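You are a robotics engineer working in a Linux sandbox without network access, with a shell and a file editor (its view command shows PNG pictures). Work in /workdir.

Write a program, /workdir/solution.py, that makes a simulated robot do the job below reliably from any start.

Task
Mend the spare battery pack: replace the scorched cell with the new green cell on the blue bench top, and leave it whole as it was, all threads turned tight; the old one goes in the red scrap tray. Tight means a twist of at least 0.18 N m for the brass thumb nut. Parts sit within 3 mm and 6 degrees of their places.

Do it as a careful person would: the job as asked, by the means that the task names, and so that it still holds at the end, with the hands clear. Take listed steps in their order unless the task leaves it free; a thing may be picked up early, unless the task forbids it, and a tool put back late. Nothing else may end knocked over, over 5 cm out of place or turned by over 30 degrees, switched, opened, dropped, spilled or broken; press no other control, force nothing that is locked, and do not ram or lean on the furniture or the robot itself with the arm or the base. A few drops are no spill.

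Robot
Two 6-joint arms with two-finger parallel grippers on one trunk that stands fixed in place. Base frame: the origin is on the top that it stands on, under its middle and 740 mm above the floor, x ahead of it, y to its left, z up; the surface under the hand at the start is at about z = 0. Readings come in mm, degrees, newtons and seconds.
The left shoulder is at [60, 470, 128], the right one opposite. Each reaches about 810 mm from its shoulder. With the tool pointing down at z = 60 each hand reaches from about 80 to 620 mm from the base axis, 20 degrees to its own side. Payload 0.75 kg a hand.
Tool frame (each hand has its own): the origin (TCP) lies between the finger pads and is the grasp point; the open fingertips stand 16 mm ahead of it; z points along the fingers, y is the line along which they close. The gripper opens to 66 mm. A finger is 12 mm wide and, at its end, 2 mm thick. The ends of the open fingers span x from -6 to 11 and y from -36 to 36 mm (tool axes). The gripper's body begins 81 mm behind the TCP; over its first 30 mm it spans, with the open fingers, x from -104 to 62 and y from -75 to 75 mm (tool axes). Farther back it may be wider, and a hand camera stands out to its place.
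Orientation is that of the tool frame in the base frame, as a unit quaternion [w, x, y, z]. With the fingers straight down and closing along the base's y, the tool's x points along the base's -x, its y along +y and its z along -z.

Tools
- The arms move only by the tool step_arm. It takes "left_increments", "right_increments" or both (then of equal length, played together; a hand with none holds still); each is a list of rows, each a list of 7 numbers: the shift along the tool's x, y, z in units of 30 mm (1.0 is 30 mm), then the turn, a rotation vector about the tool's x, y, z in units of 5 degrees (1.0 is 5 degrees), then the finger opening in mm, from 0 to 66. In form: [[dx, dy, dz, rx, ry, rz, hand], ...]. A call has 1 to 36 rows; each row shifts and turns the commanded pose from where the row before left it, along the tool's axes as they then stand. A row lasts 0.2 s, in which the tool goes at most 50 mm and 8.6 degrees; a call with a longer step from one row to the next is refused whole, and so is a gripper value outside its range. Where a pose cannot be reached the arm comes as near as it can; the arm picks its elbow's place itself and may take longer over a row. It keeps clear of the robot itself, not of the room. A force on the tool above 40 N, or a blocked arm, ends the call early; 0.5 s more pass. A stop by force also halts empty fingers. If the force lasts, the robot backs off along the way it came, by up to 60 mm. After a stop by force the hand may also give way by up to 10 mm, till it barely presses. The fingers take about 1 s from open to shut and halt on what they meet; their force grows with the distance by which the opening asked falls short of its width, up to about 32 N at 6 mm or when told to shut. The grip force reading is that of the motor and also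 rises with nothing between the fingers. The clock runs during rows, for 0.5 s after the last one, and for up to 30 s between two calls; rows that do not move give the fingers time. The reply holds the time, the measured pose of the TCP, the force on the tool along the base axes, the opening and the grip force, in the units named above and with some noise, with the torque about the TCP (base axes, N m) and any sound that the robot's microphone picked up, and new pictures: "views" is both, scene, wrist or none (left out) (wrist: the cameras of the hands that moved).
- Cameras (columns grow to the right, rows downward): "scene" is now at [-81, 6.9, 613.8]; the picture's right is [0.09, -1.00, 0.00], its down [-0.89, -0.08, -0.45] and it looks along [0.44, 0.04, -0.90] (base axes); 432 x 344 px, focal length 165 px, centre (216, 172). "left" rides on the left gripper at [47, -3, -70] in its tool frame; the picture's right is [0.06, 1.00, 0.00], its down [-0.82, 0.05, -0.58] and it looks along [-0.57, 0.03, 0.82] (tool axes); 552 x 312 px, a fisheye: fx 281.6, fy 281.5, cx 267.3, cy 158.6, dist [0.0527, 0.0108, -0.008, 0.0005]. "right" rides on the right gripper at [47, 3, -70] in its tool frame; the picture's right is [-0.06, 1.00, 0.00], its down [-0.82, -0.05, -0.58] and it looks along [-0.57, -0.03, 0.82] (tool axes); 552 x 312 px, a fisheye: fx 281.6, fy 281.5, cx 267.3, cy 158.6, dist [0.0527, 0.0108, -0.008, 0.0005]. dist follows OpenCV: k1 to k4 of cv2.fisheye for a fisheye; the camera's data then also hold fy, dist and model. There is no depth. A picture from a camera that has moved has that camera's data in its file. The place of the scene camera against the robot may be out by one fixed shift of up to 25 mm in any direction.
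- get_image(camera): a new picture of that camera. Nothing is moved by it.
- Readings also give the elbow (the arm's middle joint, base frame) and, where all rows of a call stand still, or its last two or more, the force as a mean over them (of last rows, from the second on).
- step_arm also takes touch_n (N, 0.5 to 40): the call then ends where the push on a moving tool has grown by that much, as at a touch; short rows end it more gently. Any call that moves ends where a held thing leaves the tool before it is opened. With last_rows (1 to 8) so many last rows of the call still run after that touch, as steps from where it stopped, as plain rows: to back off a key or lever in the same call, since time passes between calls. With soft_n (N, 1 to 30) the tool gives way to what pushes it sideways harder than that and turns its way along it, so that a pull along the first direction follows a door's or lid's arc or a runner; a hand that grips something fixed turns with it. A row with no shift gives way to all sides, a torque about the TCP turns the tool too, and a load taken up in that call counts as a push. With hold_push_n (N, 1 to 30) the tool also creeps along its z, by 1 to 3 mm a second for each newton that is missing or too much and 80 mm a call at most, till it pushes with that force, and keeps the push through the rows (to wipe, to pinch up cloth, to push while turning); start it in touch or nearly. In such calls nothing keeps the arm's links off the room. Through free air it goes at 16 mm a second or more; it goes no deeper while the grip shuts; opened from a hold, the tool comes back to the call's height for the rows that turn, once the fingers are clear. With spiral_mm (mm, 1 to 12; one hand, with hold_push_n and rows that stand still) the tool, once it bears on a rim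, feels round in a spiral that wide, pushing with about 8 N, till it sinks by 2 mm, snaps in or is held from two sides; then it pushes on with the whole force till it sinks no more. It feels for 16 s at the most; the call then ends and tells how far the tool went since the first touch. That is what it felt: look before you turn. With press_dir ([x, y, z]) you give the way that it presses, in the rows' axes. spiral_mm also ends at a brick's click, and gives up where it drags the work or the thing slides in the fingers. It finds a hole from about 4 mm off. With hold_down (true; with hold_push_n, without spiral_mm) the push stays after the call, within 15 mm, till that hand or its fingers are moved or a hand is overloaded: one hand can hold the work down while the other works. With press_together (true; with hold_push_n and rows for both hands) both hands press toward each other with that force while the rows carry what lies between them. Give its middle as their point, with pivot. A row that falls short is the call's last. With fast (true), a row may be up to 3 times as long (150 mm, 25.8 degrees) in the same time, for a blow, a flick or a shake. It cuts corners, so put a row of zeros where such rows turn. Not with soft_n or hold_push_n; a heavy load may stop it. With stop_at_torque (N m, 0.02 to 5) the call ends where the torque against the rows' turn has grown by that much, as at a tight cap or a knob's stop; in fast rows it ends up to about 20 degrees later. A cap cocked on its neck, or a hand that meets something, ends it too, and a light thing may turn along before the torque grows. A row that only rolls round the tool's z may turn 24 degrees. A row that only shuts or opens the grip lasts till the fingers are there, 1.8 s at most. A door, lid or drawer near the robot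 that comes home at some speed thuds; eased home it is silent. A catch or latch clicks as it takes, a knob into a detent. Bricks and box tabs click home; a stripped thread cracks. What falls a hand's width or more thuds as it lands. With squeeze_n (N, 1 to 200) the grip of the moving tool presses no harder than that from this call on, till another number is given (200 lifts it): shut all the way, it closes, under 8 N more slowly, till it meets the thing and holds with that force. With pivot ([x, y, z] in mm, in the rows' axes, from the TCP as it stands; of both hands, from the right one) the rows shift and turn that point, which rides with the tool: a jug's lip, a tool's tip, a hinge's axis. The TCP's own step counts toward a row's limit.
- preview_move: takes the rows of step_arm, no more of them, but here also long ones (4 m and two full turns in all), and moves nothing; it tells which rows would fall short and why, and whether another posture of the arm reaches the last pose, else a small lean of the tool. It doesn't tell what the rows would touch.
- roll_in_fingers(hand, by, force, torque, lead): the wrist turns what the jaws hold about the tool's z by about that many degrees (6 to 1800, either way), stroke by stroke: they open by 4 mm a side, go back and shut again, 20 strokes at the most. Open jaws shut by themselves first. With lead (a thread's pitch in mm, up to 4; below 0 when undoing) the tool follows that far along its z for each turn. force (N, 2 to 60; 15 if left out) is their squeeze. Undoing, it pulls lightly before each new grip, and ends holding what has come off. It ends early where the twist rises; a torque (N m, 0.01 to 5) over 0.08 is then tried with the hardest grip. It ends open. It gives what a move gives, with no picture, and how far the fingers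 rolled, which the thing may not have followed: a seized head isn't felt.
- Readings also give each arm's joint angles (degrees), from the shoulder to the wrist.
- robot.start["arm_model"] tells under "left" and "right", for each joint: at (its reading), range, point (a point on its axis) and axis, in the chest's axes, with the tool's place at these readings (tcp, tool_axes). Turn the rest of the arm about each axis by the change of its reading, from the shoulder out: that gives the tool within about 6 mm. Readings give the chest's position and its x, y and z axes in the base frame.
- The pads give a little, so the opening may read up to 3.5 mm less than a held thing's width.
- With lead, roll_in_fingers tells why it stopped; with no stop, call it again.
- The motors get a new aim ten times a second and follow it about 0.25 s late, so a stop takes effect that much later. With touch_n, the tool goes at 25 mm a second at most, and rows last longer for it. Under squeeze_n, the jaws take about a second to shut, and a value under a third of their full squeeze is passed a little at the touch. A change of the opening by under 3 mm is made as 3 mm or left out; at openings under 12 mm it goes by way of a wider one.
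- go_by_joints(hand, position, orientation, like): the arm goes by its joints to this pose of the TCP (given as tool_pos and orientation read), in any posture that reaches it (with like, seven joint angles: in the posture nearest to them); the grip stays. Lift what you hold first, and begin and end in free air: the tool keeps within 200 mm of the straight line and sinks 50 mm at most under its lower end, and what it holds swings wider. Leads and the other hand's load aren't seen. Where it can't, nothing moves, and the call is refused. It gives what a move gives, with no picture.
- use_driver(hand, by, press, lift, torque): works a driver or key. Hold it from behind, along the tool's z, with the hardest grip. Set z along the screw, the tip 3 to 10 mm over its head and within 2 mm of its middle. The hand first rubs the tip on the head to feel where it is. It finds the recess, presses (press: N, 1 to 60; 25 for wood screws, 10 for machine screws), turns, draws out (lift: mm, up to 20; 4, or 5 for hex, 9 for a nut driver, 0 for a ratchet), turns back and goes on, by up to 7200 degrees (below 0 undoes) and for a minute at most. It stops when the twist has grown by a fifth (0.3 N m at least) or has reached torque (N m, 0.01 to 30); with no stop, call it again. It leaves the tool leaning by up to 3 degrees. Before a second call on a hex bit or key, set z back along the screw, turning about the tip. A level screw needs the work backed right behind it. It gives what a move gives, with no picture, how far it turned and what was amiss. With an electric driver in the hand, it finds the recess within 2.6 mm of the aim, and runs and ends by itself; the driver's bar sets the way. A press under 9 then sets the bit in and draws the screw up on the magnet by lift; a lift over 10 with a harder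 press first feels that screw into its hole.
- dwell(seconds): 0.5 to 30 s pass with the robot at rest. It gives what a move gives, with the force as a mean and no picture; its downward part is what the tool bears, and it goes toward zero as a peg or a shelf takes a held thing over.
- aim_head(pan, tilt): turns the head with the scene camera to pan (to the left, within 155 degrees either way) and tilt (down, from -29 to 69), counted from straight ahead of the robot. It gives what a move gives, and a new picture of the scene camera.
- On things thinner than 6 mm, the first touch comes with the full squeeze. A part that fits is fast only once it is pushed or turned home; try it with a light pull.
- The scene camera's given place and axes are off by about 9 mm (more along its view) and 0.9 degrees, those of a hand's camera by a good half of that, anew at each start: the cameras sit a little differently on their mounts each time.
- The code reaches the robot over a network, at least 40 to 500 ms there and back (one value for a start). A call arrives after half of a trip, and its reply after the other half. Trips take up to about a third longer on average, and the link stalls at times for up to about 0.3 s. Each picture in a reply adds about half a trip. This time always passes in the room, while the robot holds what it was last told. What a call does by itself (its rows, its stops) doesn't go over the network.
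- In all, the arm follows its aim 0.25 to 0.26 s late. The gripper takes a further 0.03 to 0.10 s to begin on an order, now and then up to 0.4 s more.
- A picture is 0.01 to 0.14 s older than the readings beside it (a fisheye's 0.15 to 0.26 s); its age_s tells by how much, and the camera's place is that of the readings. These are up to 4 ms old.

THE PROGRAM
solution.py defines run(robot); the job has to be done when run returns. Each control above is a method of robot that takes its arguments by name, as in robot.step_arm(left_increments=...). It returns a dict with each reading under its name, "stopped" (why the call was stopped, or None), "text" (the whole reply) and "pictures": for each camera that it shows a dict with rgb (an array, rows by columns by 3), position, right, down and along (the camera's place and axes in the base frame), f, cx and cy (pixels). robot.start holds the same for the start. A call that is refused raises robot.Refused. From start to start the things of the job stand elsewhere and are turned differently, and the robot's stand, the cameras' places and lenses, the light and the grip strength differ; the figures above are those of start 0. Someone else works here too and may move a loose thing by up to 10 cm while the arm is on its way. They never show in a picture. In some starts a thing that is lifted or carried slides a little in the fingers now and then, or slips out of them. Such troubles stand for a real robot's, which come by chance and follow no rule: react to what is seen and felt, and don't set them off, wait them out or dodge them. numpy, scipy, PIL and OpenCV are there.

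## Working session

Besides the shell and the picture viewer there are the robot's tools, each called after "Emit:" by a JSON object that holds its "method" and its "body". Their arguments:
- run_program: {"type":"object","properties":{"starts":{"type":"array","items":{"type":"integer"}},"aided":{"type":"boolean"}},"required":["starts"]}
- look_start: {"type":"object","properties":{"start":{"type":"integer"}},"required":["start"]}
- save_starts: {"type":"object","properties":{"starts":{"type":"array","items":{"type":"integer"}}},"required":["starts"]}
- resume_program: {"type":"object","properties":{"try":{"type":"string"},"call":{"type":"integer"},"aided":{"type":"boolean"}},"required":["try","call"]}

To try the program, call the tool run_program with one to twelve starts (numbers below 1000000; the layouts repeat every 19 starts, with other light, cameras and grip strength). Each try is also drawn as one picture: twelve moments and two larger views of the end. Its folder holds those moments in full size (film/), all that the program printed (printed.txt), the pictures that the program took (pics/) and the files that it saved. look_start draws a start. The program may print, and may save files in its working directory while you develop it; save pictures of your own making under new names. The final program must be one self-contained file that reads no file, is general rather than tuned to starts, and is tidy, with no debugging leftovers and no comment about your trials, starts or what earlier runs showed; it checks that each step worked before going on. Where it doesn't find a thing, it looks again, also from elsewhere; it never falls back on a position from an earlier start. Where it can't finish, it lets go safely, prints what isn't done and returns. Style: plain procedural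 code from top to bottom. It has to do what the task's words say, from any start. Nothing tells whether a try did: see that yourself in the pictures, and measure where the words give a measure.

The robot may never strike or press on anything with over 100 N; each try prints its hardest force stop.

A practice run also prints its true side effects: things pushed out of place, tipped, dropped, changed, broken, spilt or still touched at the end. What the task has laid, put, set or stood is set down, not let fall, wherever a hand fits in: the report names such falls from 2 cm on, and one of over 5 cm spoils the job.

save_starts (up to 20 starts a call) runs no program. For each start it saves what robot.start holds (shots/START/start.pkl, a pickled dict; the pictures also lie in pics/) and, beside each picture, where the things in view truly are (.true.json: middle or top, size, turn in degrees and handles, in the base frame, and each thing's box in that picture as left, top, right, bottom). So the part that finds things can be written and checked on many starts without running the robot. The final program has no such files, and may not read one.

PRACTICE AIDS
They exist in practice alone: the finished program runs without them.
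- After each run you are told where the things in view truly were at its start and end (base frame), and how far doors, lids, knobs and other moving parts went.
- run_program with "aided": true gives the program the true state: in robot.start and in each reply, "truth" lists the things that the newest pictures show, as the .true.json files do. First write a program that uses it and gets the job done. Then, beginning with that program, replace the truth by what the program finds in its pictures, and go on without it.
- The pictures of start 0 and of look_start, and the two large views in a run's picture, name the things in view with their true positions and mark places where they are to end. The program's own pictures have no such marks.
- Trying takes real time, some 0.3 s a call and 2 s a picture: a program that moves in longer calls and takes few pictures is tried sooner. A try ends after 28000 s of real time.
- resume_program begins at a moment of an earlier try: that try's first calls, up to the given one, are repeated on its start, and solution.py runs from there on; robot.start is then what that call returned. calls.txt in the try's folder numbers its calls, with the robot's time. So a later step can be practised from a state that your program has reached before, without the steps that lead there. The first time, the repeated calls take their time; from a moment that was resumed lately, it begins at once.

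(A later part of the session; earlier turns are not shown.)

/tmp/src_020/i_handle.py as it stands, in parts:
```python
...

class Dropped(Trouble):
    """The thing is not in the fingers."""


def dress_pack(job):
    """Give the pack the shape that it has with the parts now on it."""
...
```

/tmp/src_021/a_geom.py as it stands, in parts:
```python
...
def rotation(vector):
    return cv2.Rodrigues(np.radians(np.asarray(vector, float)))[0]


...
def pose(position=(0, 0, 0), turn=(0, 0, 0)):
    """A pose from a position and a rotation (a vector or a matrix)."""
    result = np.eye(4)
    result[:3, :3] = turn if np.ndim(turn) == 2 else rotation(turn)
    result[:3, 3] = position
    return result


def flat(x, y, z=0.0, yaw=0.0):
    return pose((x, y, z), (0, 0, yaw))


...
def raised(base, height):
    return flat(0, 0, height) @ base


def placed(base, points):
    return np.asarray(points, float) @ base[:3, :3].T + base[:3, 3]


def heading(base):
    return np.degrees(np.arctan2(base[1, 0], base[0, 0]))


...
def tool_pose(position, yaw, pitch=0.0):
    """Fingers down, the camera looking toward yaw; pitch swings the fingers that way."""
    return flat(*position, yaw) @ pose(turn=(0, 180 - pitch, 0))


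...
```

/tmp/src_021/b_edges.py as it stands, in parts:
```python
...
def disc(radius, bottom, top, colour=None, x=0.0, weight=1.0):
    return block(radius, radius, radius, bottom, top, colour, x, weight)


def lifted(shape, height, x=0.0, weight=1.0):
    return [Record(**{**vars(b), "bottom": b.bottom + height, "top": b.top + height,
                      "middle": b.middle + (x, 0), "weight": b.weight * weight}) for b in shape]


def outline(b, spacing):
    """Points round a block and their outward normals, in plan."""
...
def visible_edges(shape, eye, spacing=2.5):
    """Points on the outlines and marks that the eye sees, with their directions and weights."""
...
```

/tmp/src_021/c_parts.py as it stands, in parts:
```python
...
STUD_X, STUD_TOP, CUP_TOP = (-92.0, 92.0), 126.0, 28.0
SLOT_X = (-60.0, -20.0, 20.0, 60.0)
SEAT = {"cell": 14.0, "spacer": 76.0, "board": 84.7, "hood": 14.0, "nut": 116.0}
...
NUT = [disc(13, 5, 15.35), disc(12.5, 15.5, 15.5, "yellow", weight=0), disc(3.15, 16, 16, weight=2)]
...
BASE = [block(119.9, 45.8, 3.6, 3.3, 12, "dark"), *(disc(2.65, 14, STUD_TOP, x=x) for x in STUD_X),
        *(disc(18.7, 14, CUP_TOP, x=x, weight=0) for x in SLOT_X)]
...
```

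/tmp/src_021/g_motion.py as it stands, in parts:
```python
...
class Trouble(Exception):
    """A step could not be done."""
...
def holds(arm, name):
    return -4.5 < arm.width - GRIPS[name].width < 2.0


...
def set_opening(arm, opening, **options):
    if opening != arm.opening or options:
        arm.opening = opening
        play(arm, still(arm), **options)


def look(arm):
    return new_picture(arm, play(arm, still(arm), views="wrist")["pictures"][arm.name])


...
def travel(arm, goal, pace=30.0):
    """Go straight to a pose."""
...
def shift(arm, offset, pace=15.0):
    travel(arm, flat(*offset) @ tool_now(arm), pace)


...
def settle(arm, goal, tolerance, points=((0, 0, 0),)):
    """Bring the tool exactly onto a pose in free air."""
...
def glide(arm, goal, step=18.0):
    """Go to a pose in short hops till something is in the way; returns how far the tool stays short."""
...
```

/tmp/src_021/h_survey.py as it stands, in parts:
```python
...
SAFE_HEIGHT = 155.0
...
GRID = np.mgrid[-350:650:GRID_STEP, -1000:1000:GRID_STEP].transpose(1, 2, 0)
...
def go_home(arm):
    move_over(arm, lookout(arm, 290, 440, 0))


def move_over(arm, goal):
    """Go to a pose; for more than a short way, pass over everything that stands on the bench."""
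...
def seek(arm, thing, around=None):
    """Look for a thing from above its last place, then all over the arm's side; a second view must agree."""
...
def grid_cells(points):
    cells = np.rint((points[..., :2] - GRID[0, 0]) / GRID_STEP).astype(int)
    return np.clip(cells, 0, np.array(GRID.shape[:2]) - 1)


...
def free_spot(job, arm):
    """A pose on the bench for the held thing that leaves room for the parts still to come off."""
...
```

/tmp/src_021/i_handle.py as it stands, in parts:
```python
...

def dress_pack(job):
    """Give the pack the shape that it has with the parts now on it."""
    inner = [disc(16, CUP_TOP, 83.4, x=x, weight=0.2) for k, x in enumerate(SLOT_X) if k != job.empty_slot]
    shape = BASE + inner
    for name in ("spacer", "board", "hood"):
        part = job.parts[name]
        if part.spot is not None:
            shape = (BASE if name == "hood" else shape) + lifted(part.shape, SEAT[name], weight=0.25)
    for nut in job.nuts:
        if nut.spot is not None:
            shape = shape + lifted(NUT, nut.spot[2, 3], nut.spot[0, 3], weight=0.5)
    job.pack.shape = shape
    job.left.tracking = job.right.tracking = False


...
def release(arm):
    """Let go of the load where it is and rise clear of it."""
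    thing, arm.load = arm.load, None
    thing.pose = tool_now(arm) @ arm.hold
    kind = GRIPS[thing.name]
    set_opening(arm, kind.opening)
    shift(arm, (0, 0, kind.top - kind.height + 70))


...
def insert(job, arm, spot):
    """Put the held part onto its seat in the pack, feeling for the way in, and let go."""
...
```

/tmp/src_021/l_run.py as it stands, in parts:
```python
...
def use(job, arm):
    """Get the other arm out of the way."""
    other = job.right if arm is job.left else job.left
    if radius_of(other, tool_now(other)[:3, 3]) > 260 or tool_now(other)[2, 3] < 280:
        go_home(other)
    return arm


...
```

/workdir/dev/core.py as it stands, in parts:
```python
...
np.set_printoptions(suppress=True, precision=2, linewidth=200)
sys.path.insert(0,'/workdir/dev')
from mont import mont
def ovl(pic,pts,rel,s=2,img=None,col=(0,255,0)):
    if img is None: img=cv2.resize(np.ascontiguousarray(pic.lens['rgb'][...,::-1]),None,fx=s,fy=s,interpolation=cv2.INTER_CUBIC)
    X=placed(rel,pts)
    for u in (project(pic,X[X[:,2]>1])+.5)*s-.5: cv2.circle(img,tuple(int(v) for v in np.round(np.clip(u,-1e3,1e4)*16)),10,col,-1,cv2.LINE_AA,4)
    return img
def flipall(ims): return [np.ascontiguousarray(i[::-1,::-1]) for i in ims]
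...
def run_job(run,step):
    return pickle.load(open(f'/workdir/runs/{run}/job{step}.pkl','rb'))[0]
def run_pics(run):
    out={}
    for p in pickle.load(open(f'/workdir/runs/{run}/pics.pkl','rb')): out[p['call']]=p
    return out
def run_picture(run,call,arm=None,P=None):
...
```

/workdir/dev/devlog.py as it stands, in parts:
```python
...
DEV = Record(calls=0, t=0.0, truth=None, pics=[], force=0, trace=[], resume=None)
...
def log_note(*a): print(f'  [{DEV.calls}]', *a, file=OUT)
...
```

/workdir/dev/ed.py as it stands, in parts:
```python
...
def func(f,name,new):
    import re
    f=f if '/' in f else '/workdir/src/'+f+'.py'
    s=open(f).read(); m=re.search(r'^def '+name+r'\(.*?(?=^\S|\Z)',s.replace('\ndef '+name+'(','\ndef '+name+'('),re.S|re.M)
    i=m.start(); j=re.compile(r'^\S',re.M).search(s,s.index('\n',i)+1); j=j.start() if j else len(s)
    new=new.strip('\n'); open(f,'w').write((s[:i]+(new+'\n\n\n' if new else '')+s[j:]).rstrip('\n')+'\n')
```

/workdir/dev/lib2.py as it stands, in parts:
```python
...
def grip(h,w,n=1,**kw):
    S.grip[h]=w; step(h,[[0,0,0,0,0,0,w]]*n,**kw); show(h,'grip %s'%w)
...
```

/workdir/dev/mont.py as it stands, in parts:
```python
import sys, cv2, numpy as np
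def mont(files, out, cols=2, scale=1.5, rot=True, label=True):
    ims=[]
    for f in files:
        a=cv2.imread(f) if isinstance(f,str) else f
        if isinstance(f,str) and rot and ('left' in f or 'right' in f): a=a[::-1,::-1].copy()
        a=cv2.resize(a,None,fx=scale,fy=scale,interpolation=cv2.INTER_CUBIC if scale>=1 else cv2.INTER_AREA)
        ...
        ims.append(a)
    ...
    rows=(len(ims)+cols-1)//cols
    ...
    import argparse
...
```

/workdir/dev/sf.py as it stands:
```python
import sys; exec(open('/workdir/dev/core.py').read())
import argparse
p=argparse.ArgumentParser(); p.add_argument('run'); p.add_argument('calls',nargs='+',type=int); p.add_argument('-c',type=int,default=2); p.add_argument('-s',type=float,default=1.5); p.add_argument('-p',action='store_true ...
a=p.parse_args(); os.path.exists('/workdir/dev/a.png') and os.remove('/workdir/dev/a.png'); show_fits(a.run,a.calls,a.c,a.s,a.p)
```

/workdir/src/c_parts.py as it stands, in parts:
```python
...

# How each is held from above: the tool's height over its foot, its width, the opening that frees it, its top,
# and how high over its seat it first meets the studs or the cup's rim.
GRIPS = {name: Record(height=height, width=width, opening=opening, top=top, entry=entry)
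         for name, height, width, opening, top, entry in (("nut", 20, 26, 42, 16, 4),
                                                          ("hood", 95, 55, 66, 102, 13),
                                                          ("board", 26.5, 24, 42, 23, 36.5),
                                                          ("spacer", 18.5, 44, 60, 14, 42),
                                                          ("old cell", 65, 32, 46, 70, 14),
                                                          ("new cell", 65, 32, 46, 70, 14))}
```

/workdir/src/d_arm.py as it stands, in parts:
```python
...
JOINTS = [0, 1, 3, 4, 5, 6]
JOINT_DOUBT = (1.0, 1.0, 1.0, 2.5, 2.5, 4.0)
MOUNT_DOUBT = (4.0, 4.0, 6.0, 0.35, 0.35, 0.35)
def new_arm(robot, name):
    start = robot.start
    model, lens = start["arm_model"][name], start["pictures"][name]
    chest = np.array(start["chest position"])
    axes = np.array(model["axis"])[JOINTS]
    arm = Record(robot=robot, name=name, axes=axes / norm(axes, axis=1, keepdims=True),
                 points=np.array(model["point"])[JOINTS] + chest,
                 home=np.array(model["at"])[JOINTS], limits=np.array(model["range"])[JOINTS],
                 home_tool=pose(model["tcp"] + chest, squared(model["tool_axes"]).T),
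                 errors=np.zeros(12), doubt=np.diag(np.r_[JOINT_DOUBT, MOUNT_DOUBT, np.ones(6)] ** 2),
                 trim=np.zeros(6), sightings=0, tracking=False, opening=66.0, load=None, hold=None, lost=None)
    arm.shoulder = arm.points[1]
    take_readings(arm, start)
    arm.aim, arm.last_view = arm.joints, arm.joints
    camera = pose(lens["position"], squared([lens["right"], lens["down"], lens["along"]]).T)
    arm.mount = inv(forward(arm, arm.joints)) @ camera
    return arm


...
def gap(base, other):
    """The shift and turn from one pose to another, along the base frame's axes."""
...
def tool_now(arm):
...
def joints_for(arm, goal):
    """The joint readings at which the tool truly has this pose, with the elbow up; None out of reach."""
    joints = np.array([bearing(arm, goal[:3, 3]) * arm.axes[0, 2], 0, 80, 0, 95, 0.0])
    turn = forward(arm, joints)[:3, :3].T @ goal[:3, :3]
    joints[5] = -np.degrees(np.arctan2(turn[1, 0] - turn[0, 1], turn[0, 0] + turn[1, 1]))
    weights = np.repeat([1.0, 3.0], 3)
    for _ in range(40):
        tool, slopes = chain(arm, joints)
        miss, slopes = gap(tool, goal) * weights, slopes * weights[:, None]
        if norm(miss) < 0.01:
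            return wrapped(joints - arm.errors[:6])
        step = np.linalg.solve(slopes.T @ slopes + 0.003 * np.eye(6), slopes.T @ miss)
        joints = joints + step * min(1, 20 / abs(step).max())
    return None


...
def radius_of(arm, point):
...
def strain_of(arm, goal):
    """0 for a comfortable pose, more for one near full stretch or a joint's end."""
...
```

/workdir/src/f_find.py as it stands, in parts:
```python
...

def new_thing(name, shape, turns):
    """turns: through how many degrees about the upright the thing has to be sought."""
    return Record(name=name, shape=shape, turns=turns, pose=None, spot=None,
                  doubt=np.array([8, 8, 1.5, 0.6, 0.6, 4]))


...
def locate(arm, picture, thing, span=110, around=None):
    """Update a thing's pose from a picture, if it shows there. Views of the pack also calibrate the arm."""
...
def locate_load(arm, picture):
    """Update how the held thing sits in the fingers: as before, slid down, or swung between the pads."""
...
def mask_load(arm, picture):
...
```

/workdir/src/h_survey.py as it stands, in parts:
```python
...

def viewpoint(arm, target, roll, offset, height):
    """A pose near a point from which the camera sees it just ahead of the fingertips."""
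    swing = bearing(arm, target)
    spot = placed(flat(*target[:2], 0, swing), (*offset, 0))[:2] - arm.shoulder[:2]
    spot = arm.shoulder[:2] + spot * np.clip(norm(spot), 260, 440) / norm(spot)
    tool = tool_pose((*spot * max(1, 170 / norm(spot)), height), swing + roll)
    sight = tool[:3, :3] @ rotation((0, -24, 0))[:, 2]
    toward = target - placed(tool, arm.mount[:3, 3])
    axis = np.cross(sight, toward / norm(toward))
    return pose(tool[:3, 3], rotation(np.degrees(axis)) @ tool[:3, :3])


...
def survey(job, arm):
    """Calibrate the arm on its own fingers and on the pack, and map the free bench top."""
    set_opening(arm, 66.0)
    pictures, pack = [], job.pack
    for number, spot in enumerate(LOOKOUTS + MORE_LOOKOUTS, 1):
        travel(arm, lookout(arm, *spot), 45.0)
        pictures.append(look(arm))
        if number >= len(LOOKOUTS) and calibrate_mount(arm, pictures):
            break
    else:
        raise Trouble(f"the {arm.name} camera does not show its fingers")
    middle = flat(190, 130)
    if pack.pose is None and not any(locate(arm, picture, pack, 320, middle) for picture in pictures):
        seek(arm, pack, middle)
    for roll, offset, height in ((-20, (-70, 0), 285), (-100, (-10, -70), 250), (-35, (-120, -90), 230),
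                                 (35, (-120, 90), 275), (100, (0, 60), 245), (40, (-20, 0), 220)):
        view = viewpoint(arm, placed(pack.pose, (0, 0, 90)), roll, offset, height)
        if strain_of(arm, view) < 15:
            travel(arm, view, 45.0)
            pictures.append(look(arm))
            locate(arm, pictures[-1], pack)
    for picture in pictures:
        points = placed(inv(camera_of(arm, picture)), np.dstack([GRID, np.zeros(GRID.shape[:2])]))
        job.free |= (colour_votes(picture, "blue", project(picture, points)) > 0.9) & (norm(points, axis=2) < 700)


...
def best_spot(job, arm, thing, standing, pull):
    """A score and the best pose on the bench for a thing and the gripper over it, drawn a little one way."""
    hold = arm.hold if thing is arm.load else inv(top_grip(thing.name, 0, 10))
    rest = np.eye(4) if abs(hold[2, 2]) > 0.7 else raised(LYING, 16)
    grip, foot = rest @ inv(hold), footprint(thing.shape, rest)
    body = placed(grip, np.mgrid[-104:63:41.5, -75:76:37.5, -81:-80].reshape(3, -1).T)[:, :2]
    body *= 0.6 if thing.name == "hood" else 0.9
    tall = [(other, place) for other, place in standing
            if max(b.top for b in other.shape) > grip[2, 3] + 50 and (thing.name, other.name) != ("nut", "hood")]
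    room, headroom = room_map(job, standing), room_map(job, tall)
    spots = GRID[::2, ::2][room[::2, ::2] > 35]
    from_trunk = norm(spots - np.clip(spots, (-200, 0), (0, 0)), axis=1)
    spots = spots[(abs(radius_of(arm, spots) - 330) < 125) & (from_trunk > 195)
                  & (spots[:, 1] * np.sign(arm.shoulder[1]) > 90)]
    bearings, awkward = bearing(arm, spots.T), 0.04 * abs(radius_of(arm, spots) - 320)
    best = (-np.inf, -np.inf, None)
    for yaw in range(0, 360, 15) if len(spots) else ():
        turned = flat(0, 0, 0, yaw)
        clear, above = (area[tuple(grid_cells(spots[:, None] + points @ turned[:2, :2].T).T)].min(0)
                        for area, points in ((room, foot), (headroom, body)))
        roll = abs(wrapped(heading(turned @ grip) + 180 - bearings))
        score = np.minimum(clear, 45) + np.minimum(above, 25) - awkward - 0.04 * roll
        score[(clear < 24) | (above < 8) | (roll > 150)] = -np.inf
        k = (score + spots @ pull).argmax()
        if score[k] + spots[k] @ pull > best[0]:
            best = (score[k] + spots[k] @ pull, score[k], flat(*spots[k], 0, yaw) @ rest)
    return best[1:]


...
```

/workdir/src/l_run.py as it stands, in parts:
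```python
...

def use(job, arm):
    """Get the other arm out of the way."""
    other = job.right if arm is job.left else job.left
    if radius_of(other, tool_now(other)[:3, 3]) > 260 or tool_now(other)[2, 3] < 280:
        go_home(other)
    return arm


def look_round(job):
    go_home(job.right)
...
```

```bash
cd /workdir; python3 - <<'EOF'
import sys; sys.path.insert(0,'/workdir/dev'); from ed import *
# arms
sub('d_arm','''    arm.shoulder = arm.points[1]
''','''    arm.shoulder, arm.spin = arm.points[1], np.sign(arm.axes[5] @ arm.home_tool[:3, 2])
''')
sub('d_arm','joints[5] = -np.degrees(np.arctan2(','joints[5] = arm.spin * np.degrees(np.arctan2(')
sub('d_arm','JOINT_DOUBT = (1.0, 1.0, 1.0, 2.5, 2.5, 4.0)','JOINT_DOUBT = (1.0, 0.8, 0.8, 2.5, 2.5, 4.0)')
# motion
sub('g_motion','''class Dropped(Trouble):
    """A thing has left the fingers; the arguments are a message, the arm and the thing."""


''','')
sub('g_motion','''        thing, arm.load = arm.load, None
        thing.pose = tool_now(arm) @ arm.hold
        raise Dropped(f"the {thing.name} slipped out of the {arm.name} hand", arm, thing)
''','''        arm.lost, arm.load = arm.load, None
        arm.lost.pose = tool_now(arm) @ arm.hold
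        raise Trouble(f"the {arm.lost.name} slipped out of the {arm.name} hand")
''')
# finding
func('f_find','new_thing','''
def new_thing(name, shape, turns, seat=None):
    """turns: through how many degrees about the upright the thing has to be sought.

    seat is its pose in the pack when it is put on; spot is its pose there now, or None while it is off.
    """
    return Record(name=name, shape=shape, turns=turns, pose=None, seat=seat, spot=seat, grip=None,
                  doubt=np.array([8, 8, 1.5, 0.6, 0.6, 4]))
''')
sub('h_survey','''            locate(arm, pictures[-1], pack)
''','''            locate(arm, pictures[-1], pack)
    while arm.sightings < 4:
        seek(arm, pack)
''')
sub('h_survey','''def viewpoint(arm, target''','''def use(job, arm):
    """Get the other arm out of the way."""
    other = job.right if arm is job.left else job.left
    if radius_of(other, tool_now(other)[:3, 3]) > 260 or tool_now(other)[2, 3] < 280:
        go_home(other)
    return arm


def viewpoint(arm, target''')
func('l_run','use','')
# handling
func('i_handle','dress_pack','''
def dress_pack(job):
    """Give the pack the shape that it has with the parts now on it."""
    vacant = job.old.seat[0, 3] if job.old.seat is not None and job.old.spot is job.new.spot is None else None
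    shape = BASE + [disc(16, CUP_TOP, 83.4, x=x, weight=0.2) for x in SLOT_X if x != vacant]
    for name, part in job.parts.items():
        if part.spot is not None:
            shape = (BASE if name == "hood" else shape) + lifted(part.shape, SEAT[name], weight=0.25)
    for nut in job.nuts:
        if nut.spot is not None:
            shape = shape + lifted(NUT, nut.spot[2, 3], nut.spot[0, 3], weight=0.5)
    job.pack.shape = shape
    job.left.tracking = job.right.tracking = False
''')
EOF
grep -n "def best_grip" -A12 src/i_handle.py >/dev/null; python3 - <<'EOF'
import sys; exec(open('/workdir/dev/core.py').read())
j=run_job('021_start3',12)
for p in j.parts.values(): print(p.name,p.grip[:3,2],heading(p.grip))
EOF
```

```text
spacer [ 0.  0. -1.] 180.0
board [ 0.  0. -1.] 180.0
hood [ 0.17  0.   -0.98] 180.0
```

```bash
cd /workdir; grep -B7 "lag" runs/021_start17/log.txt | tail -16 | cut -c1-150; python3 - <<'EOF'
import sys; exec(open('/workdir/dev/core.py').read())
ims=[]
for run,c0 in (('021_start17',512),('021_start17',418),('021_start0',413),('021_start3',423)):
    P=run_pics(run)
    c=min(k for k in P if k>c0 and P[k]['load']=='nut' and any(f[0]=='pack' for f in P[k].get('fits',[])))
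    arm,pic=run_picture(run,c,P=P); s=3; img=ovl(pic,np.zeros((0,3)),np.eye(4),s)
    for name,shape,rel,prior in pic.info['fits']:
        img=ovl(pic,visible_edges(shape,inv(rel)[:3,3],2)[0],rel,s,img)
    ims.append(flipall([img])[0][380:,430:1230])
mont(ims,'/workdir/dev/a.png',2,1)
EOF
```

```text
  [435] l hold nut w 24.1 [-0.18 -0.19  0.26  0.01 -0.07 -0.  ] 0.88/1.00/50
  [435] l pack [175.8  -7.7  -0. ] -87.8 d [ 0.08  0.21  0.   -0.01 -0.02 -0.16] 0.91/0.98/158t 0.92/0.98/162 0.92/0.98/161 e [ 0.1  -0.26  0.33 -0.44
  [437] l hold nut w 24.1 [-0.04 -0.03  0.01  0.02 -0.02 -0.  ] 0.87/1.00/50
  [440] l settle 3 [ 0.08  0.16  0.05  0.01  0.06 -0.19] F [2.1, -3.9, -1.7]
  [441] l settle glide [-0.05 -0.9   1.01 -0.42  0.04 -0.18] F [1.1, -1.9, 5.4]
  [442] l hold nut w 24.1 [-0.02  0.07 -0.11  0.08  0.04  0.  ] 0.90/1.00/52
  [442] lag [ 0.01 -1.05  0.12]
--
  [526] r hold nut w 24.8 [-0.2   0.05  0.19  0.05 -0.09  0.  ] 0.91/1.00/55
  [529] r hold nut w 24.8 [-0.   -0.01 -0.03  0.02 -0.06 -0.  ] 0.91/1.00/57
  [529] r pack [177.8  -6.   -0.1] -87.5 d [ 2.62  3.18 -0.08 -0.01 -0.08  0.18] 0.84/1.00/154 0.84/1.00/156 0.84/1.00/155 e [-0.3  -0.09 -0.34  2.47 
  [531] r hold nut w 24.8 [-0.06  0.05  0.05 -0.19 -0.12 -0.  ] 0.89/1.00/54
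  [537] r settle 6 [ 0.4   0.16 -0.33  0.11 -0.04 -0.04] F [1.3, 4.4, 0.0]
  [538] r settle glide [ 0.2   1.16  1.24  0.44 -0.33  0.19] F [1.1, 2.5, 8.6]
  [539] r hold nut w 24.5 [-0.14 -0.04 -0.11 -0.17  0.08 -0.  ] 0.88/1.00/53
  [539] lag [0.42 1.43 0.34]
```

View /workdir/dev/a.png

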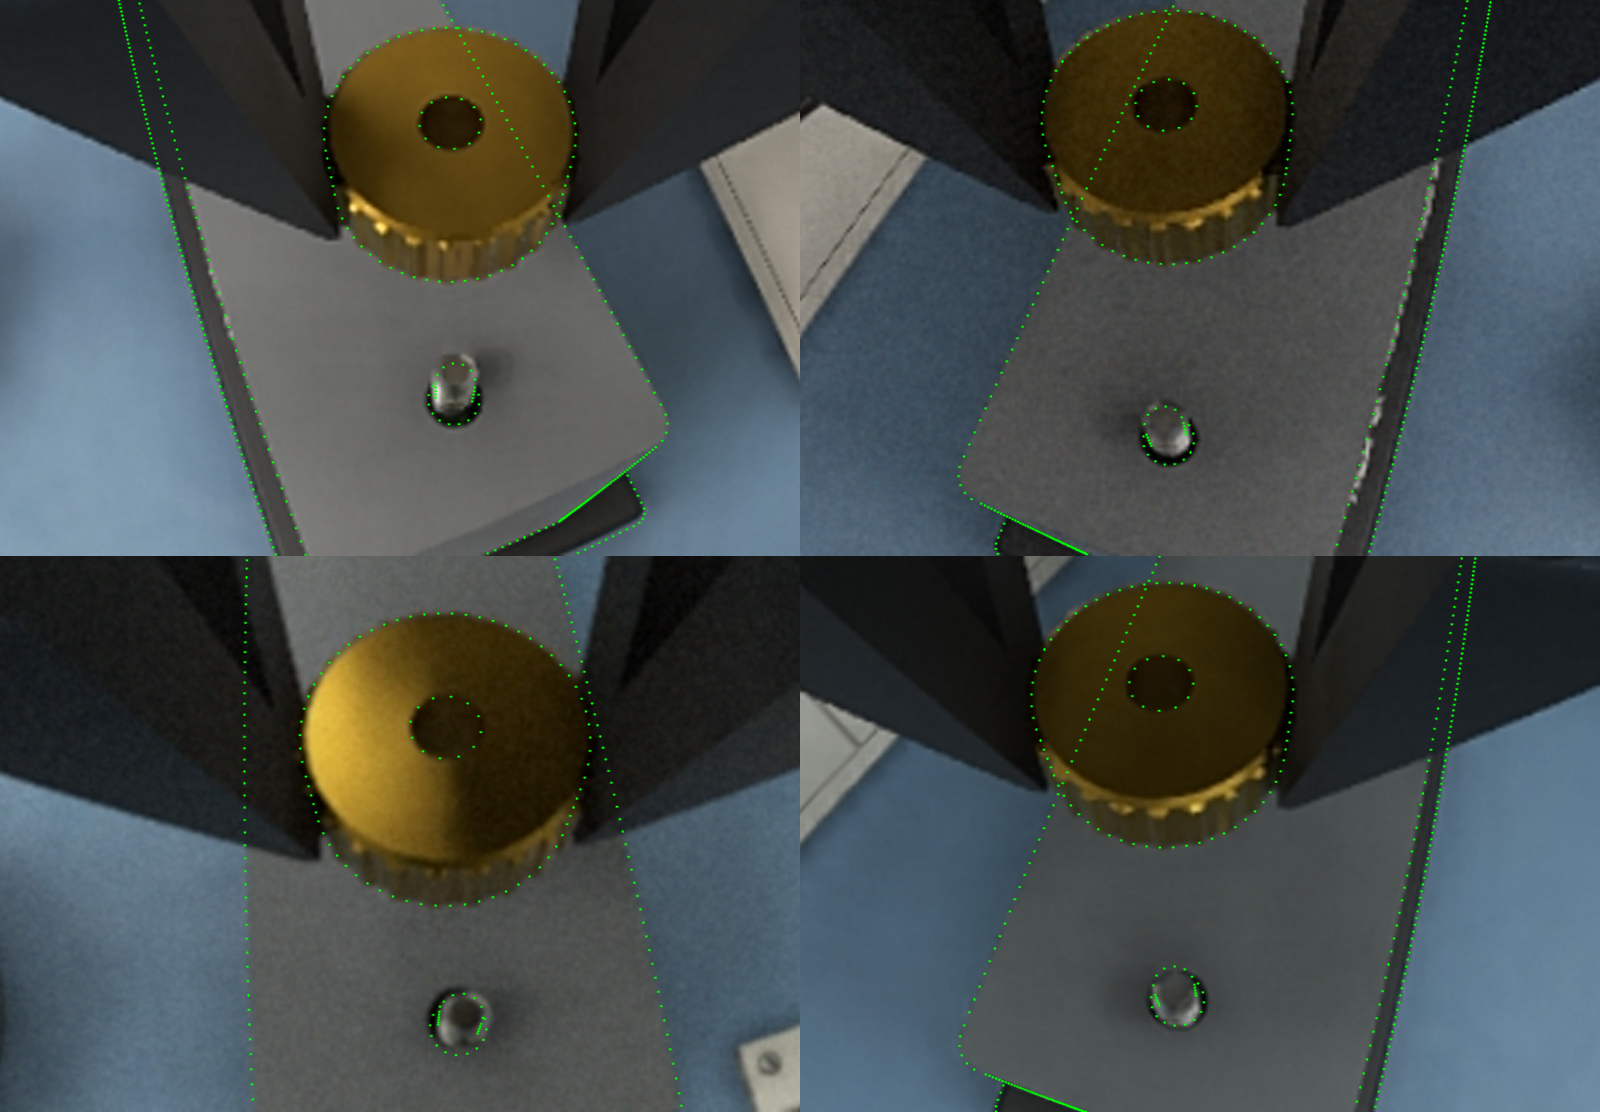

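```bash
cd /workdir; cat > src/i_handle.py <<'EOF'

# ------------------------------------------------------------------ handling parts

SIDE_GRIP = tool_pose((-4, 0, 19), 0, 90)

# Shifts (along, across) and turns with which a part that does not go in is tried again.
FEELS = ((0, 0, 0), (0, 0, 0), (1.1, 0, 0), (-1.1, 0, 0), (0, 0, 0), (0, 1.1, 0), (0, -1.1, 0), (0, 0, 0.7),
         (0, 0, 0), (0, 0, -0.7), (1.4, 1.4, 0), (-1.4, -1.4, 0), (1.4, -1.4, 0), (-1.4, 1.4, 0), (2.3, 0, 0),
         (-2.3, 0, 0), (0, 2.3, 0), (0, -2.3, 0))


def dress_pack(job):
    """Give the pack the shape that it has with the parts now on it."""
    vacant = job.old.seat is not None and job.old.spot is None and job.new.spot is None
    shape = BASE + [disc(16, CUP_TOP, 83.4, x=x, weight=0.2) for x in SLOT_X if not vacant or x != job.old.seat[0, 3]]
    for name, part in job.parts.items():
        if part.spot is not None:
            shape = (BASE if name == "hood" else shape) + lifted(part.shape, SEAT[name], weight=0.25)
    for nut in job.nuts:
        if nut.spot is not None:
            shape = shape + lifted(NUT, nut.spot[2, 3], nut.spot[0, 3], weight=0.5)
    job.pack.shape = shape
    job.left.tracking = job.right.tracking = False


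def key_points(thing):
    return np.array([(x, 0, 8) for x in STUD_X] if thing.turns == 180 else [(0, 0, 8)], float)


def lies(thing):
    return abs(thing.pose[2, 2]) < 0.7


def top_of(thing):
    return max(placed(thing.pose, np.c_[plan, np.full(len(plan), z)])[:, 2].max()
               for b in thing.shape for plan in [outline(b, 8)[0]] for z in (b.bottom, b.top))


def intrusion(job, thing, points):
    """How deep, all told, some points reach into the trunk and into what else stands on the bench."""
    others = [(other.shape, other.pose) for other in (job.pack, job.tray, *job.parts.values(), *job.nuts)
              if other is not thing and other.spot is None and other.pose is not None]
    depth = 0.0
    for shape, place in [(TRUNK, np.eye(4)), *others]:
        local = placed(inv(place), points)
        for b in shape:
            beyond = np.maximum(abs(local[:, :2] - b.middle) - b.half + b.corner, 0)
            inside = np.minimum(b.corner - norm(beyond, axis=1), b.top - local[:, 2])
            depth += np.maximum(inside + 1, 0).sum()
    return depth


def top_grip(name, yaw, pitch):
    """The tool's pose in a thing's axes when it holds it from above."""
    return tool_pose((0, 0, GRIPS[name].height), yaw, pitch) @ pose((-2.5, 0, 0))


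def grips_on(thing):
    """The tool's poses, in a thing's axes, in which it can take it as it now rests."""
    if lies(thing):
        return [flat(0, 0, 0, lean) @ flat(-5, 0) @ SIDE_GRIP for lean in range(-30, 31, 15)]
    any_way = thing.name == "nut" or thing.turns == 360 and thing.spot is None
    return [top_grip(thing.name, yaw, pitch) for yaw in (range(0, 360, 15) if any_way else (0, 180))
            for pitch in {"hood": (10, 18), "nut": (0, 15)}.get(thing.name, (0, 10, 18))]


def best_grip(job, arm, thing, grips, places):
    """The grip that has room at the first of some places and that the arm reaches best at all of them."""
    fingers = [(x, side * (GRIPS[thing.name].opening / 2 + spread), z) for side in (-1, 1)
               for z, xs, spread in ((16, (-6, 11), 4), (-15, (-15, 17), 14), (-45, (-25, 22), 30)) for x in xs]

    def cost(grip):
        goal = places[0] @ grip
        strain = sum(strain_of(arm, raised(place @ grip, lift))
                     for place in places for lift in (0, SAFE_HEIGHT - place[2, 3]))
        if strain >= 1000:
            return strain
        unknown = ~job.free[tuple(grid_cells(placed(goal, GRIPPER_BODY)).T)] & (thing.spot is None)
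        cramped = 3 * intrusion(job, thing, placed(goal, np.vstack([fingers, GRIPPER_BODY]))) + unknown.sum()
        return strain + cramped + 0.05 * abs(joints_for(arm, goal)[5]) + 30 * norm(goal[:2, 2])

    return min(grips, key=cost)


def refresh(job, arm, thing, picture):
    """Update a thing's pose from a picture, by way of the pack if it sits there."""
    if thing.spot is None:
        return locate(arm, picture, thing)
    found = locate(arm, picture, job.pack)
    thing.pose = job.pack.pose @ thing.spot
    return found


def approach(job, arm, thing, choose_grip):
    """Bring the open hand round a thing, looking at it anew on the way."""
    for _ in range(6):
        if thing.spot is not None:
            thing.pose = job.pack.pose @ thing.spot
        grip = choose_grip()
        goal = thing.pose @ grip
        clearance = top_of(thing) - goal[2, 3] + 26
        move_over(arm, raised(goal, clearance + 45))
        if not refresh(job, arm, thing, look(arm)):
            seek(arm, thing if thing.spot is None else job.pack)
            continue
        if norm(gap(goal, thing.pose @ grip)) > 20:
            continue
        for _ in range(3):
            goal = thing.pose @ grip
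            settle(arm, raised(goal, clearance), 1.5)
            if not refresh(job, arm, thing, look(arm)):
                break
            miss = norm(gap(goal, thing.pose @ grip)[:3])
            if miss < 2.5 and glide(arm, thing.pose @ grip) < 3:
                settle(arm, thing.pose @ grip, 0.8)
                return
            if not 2.5 <= miss <= 10:
                break
        shift(arm, (0, 0, 40))
    raise Trouble(f"the hand does not get round the {thing.name}")


def close_on(arm, thing):
    opening = arm.opening
    set_opening(arm, 0.0, squeeze_n=200)
    if not holds(arm, thing.name):
        set_opening(arm, opening)
        return False
    arm.load, arm.hold = thing, inv(tool_now(arm)) @ thing.pose
    return True


def look_past_load(arm):
    """Take a picture, see from it how a held thing sits, and mask that out."""
    picture = look(arm)
    if arm.load is not None:
        locate_load(arm, picture)
        mask_load(arm, picture)
    return picture


def spun(hold, yaw):
    """The grip that a hold on a round thing amounts to, counted as turned to yaw about its axis."""
    return flat(0, 0, 0, yaw - heading(inv(hold))) @ inv(hold)


def release(arm):
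    """Let go of the load where it is and rise clear of it."""
    thing, arm.load = arm.load, None
    thing.pose = tool_now(arm) @ arm.hold
    set_opening(arm, GRIPS[thing.name].opening)
    shift(arm, (0, 0, top_of(thing) - tool_now(arm)[2, 3] + 70))


def pick(job, arm, thing):
    """Take a thing up and lift it clear; where the fingers meet something else, grip a little higher."""
    def choose_grip():
        places = [thing.pose, job.pack.pose @ thing.seat][:2 if thing.turns == 180 else 1]
        return pose(lift * thing.pose[2, :3]) @ best_grip(job, arm, thing, grips_on(thing), places)

    set_opening(arm, max(GRIPS[thing.name].opening, 56))
    for lift in (0, 2, 4):
        approach(job, arm, thing, choose_grip)
        if close_on(arm, thing):
            break
        shift(arm, (0, 0, 45))
    else:
        raise Trouble(f"the {thing.name} cannot be gripped")
    look_past_load(arm)
    on_pack, thing.spot = thing.spot is not None, None
    if on_pack:
        dress_pack(job)
    shift(arm, (0, 0, STUD_TOP + 22 - thing.pose[2, 3] if on_pack else 30), 12.0)
    look_past_load(arm)


def set_down(arm, place):
    """Lower the load onto a place and let go; False, with the load still held, if something is in the way."""
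    move_over(arm, raised(place @ inv(arm.hold), 30))
    look_past_load(arm)
    if glide(arm, raised(place @ inv(arm.hold), -1.0), 8.0) > 7:
        shift(arm, (0, 0, 30))
        return False
    release(arm)
    return True


def park(job, arm):
    """Set the load down on a free piece of the bench."""
    thing = arm.load
    for _ in range(3):
        place = free_spot(job, arm)
        if set_down(arm, place):
            if not locate(arm, look(arm), thing):
                seek(arm, thing)
            return
        job.free &= norm(GRID - place[:2, 3], axis=2) > 60
    raise Trouble(f"the {thing.name} cannot be set down")


def sight_pack(job, arm, height):
    """With the load in hand, find the pack afresh from over the load's seat."""
    thing = arm.load
    for attempt in range(4):
        goal = raised(job.pack.pose @ thing.seat @ inv(arm.hold), height)
        views = [goal @ pose((-22, 0, 0))]
        if thing.turns == 180:
            views = [pose(goal[:3, 3], rotation((0, 0, 65 * side)) @ goal[:3, :3])
                     @ pose((15, 80 * side * (thing.name == "hood"), 0)) for side in (1, -1)]
            views.sort(key=lambda view: strain_of(arm, view)
                       - norm(placed(view, [(-104, 0, 0), (0, 0, 0)])[:, :2], axis=1).min().clip(0, 150))
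        before = job.pack.pose
        move_over(arm, raised(views[attempt % len(views)], 10 * attempt))
        if locate(arm, look_past_load(arm), job.pack) and norm(gap(before, job.pack.pose)[:2]) < 15:
            return
    raise Trouble(f"the pack does not show beside the {thing.name}")


def lagging(arm, place):
    """How far the held thing, by a fresh picture, stays above a pose at its higher end."""
    look_past_load(arm)
    points = key_points(arm.load)
    log_note('lag', (placed(tool_now(arm) @ arm.hold, points) - placed(place, points)).ravel())  #DEV
    return (placed(tool_now(arm) @ arm.hold, points) - placed(place, points))[:, 2].max()


def lower_in(arm, place):
    """One try at lowering the load all the way onto a pose; False where it is held up."""
    def tool_at(height):
        return raised(place @ inv(arm.hold), height)

    entry, points = GRIPS[arm.load.name].entry, placed(arm.hold, key_points(arm.load))
    if (tool_now(arm) @ arm.hold)[2, 3] > place[2, 3] + entry + 30:
        settle(arm, tool_at(STUD_TOP + 6 - place[2, 3]), 1.2, points)
        if glide(arm, tool_at(entry + 8), 22.0) > 3:
            return False
        look_past_load(arm)
    settle(arm, tool_at(entry + 3), 0.55, points)
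    for height in (entry - 5, 0) if entry > 5 else (0,):
        glide(arm, tool_at(height - 1))
        if lagging(arm, raised(place, height)) > 2.2:
            return False
    return True


def sits_right(job, arm, thing):
    """Does a picture show the part on its seat? The pack is dressed to match."""
    thing.spot, last_seen = thing.seat, thing.pose
    dress_pack(job)
    for roll in (None, 40, -50):
        if roll:
            move_over(arm, viewpoint(arm, last_seen[:3, 3], roll, (-30, 0), 230))
        picture = look(arm)
        if refresh(job, arm, thing, picture):
            seat = thing.pose
            if locate(arm, picture, thing, 0):
                offsets = placed(thing.pose, key_points(thing)) - placed(seat, key_points(thing))
                log_note('sits', thing.name, offsets.ravel())  #DEV
                if norm(offsets, axis=1).max() < 3:
                    return True
    thing.spot, thing.pose = None, last_seen
    dress_pack(job)
    return False


def insert(job, arm):
    """Put the held part onto its seat in the pack, feeling for the way in, and let go."""
    thing, seat = arm.load, arm.load.seat
    entry, over = GRIPS[thing.name].entry, STUD_TOP + 16 - seat[2, 3]
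    if thing.turns != 180:
        grips = [spun(arm.hold, yaw) for yaw in range(0, 360, 15 if thing.name == "nut" else 180)]
        arm.hold = inv(best_grip(job, arm, Record(**{**vars(thing), "spot": seat}), grips, [job.pack.pose @ seat]))
    for number, (along, across, yaw) in enumerate(FEELS):
        if number % 4 == 0:
            sight_pack(job, arm, over + 10)
            travel(arm, raised(job.pack.pose @ seat @ inv(arm.hold), over))
            look_past_load(arm)
        if lower_in(arm, job.pack.pose @ seat @ flat(along, across, 0, yaw)):
            break
        log_note('blocked', number)  #DEV
        low = (tool_now(arm) @ arm.hold)[2, 3] - seat[2, 3]
        shift(arm, (0, 0, over - low if number % 4 == 3 or low > entry + 8 else entry + 8 - low), 10.0)
        look_past_load(arm)
    else:
        raise Trouble(f"the {thing.name} does not go onto its seat")
    release(arm)
    if not sits_right(job, arm, thing):
        arm.lost = thing
        raise Trouble(f"the {thing.name} does not sit right")
EOF
python3 - <<'EOF'
import sys; sys.path.insert(0,'/workdir/dev'); from ed import *
sub('c_parts','''# How each is held from above: the tool's height over its foot, its width, the opening that frees it, its top,
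# and how high over its seat it first meets the studs or the cup's rim.
GRIPS = {name: Record(height=height, width=width, opening=opening, top=top, entry=entry)
         for name, height, width, opening, top, entry in (("nut", 20, 26, 42, 16, 4),
                                                          ("hood", 95, 55, 66, 102, 13),
                                                          ("board", 26.5, 24, 42, 23, 36.5),
                                                          ("spacer", 18.5, 44, 60, 14, 42),
                                                          ("old cell", 65, 32, 46, 70, 14),
                                                          ("new cell", 65, 32, 46, 70, 14))}''',
'''TRUNK = [disc(66, 0, 110), disc(38, 110, 600)]
GRIPPER_BODY = np.mgrid[-104:63:20.75, -75:76:18.75, -81:-80].reshape(3, -1).T

# How each is held from above: the tool's height over its foot, its width, the opening that frees it,
# and how high over its seat it first meets the studs or the cup's rim.
GRIPS = {"nut": Record(height=20, width=26, opening=42, entry=4),
         "hood": Record(height=95, width=55, opening=66, entry=13),
         "board": Record(height=26.5, width=24, opening=42, entry=36.5),
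         "spacer": Record(height=18.5, width=44, opening=60, entry=42),
         "old cell": Record(height=65, width=32, opening=46, entry=14),
         "new cell": Record(height=65, width=32, opening=46, entry=14)}''')
sub('h_survey','placed(grip, np.mgrid[-104:63:41.5, -75:76:37.5, -81:-80].reshape(3, -1).T)[:, :2]','placed(grip, GRIPPER_BODY[::2])[:, :2]')
sub('f_find',', spot=seat, grip=None,\n                  doubt',', spot=seat,\n                  doubt')
EOF
python3 dev/sf.py 021_start12 36 -c 1 -s 2 -p
```

```text
(no output)
```

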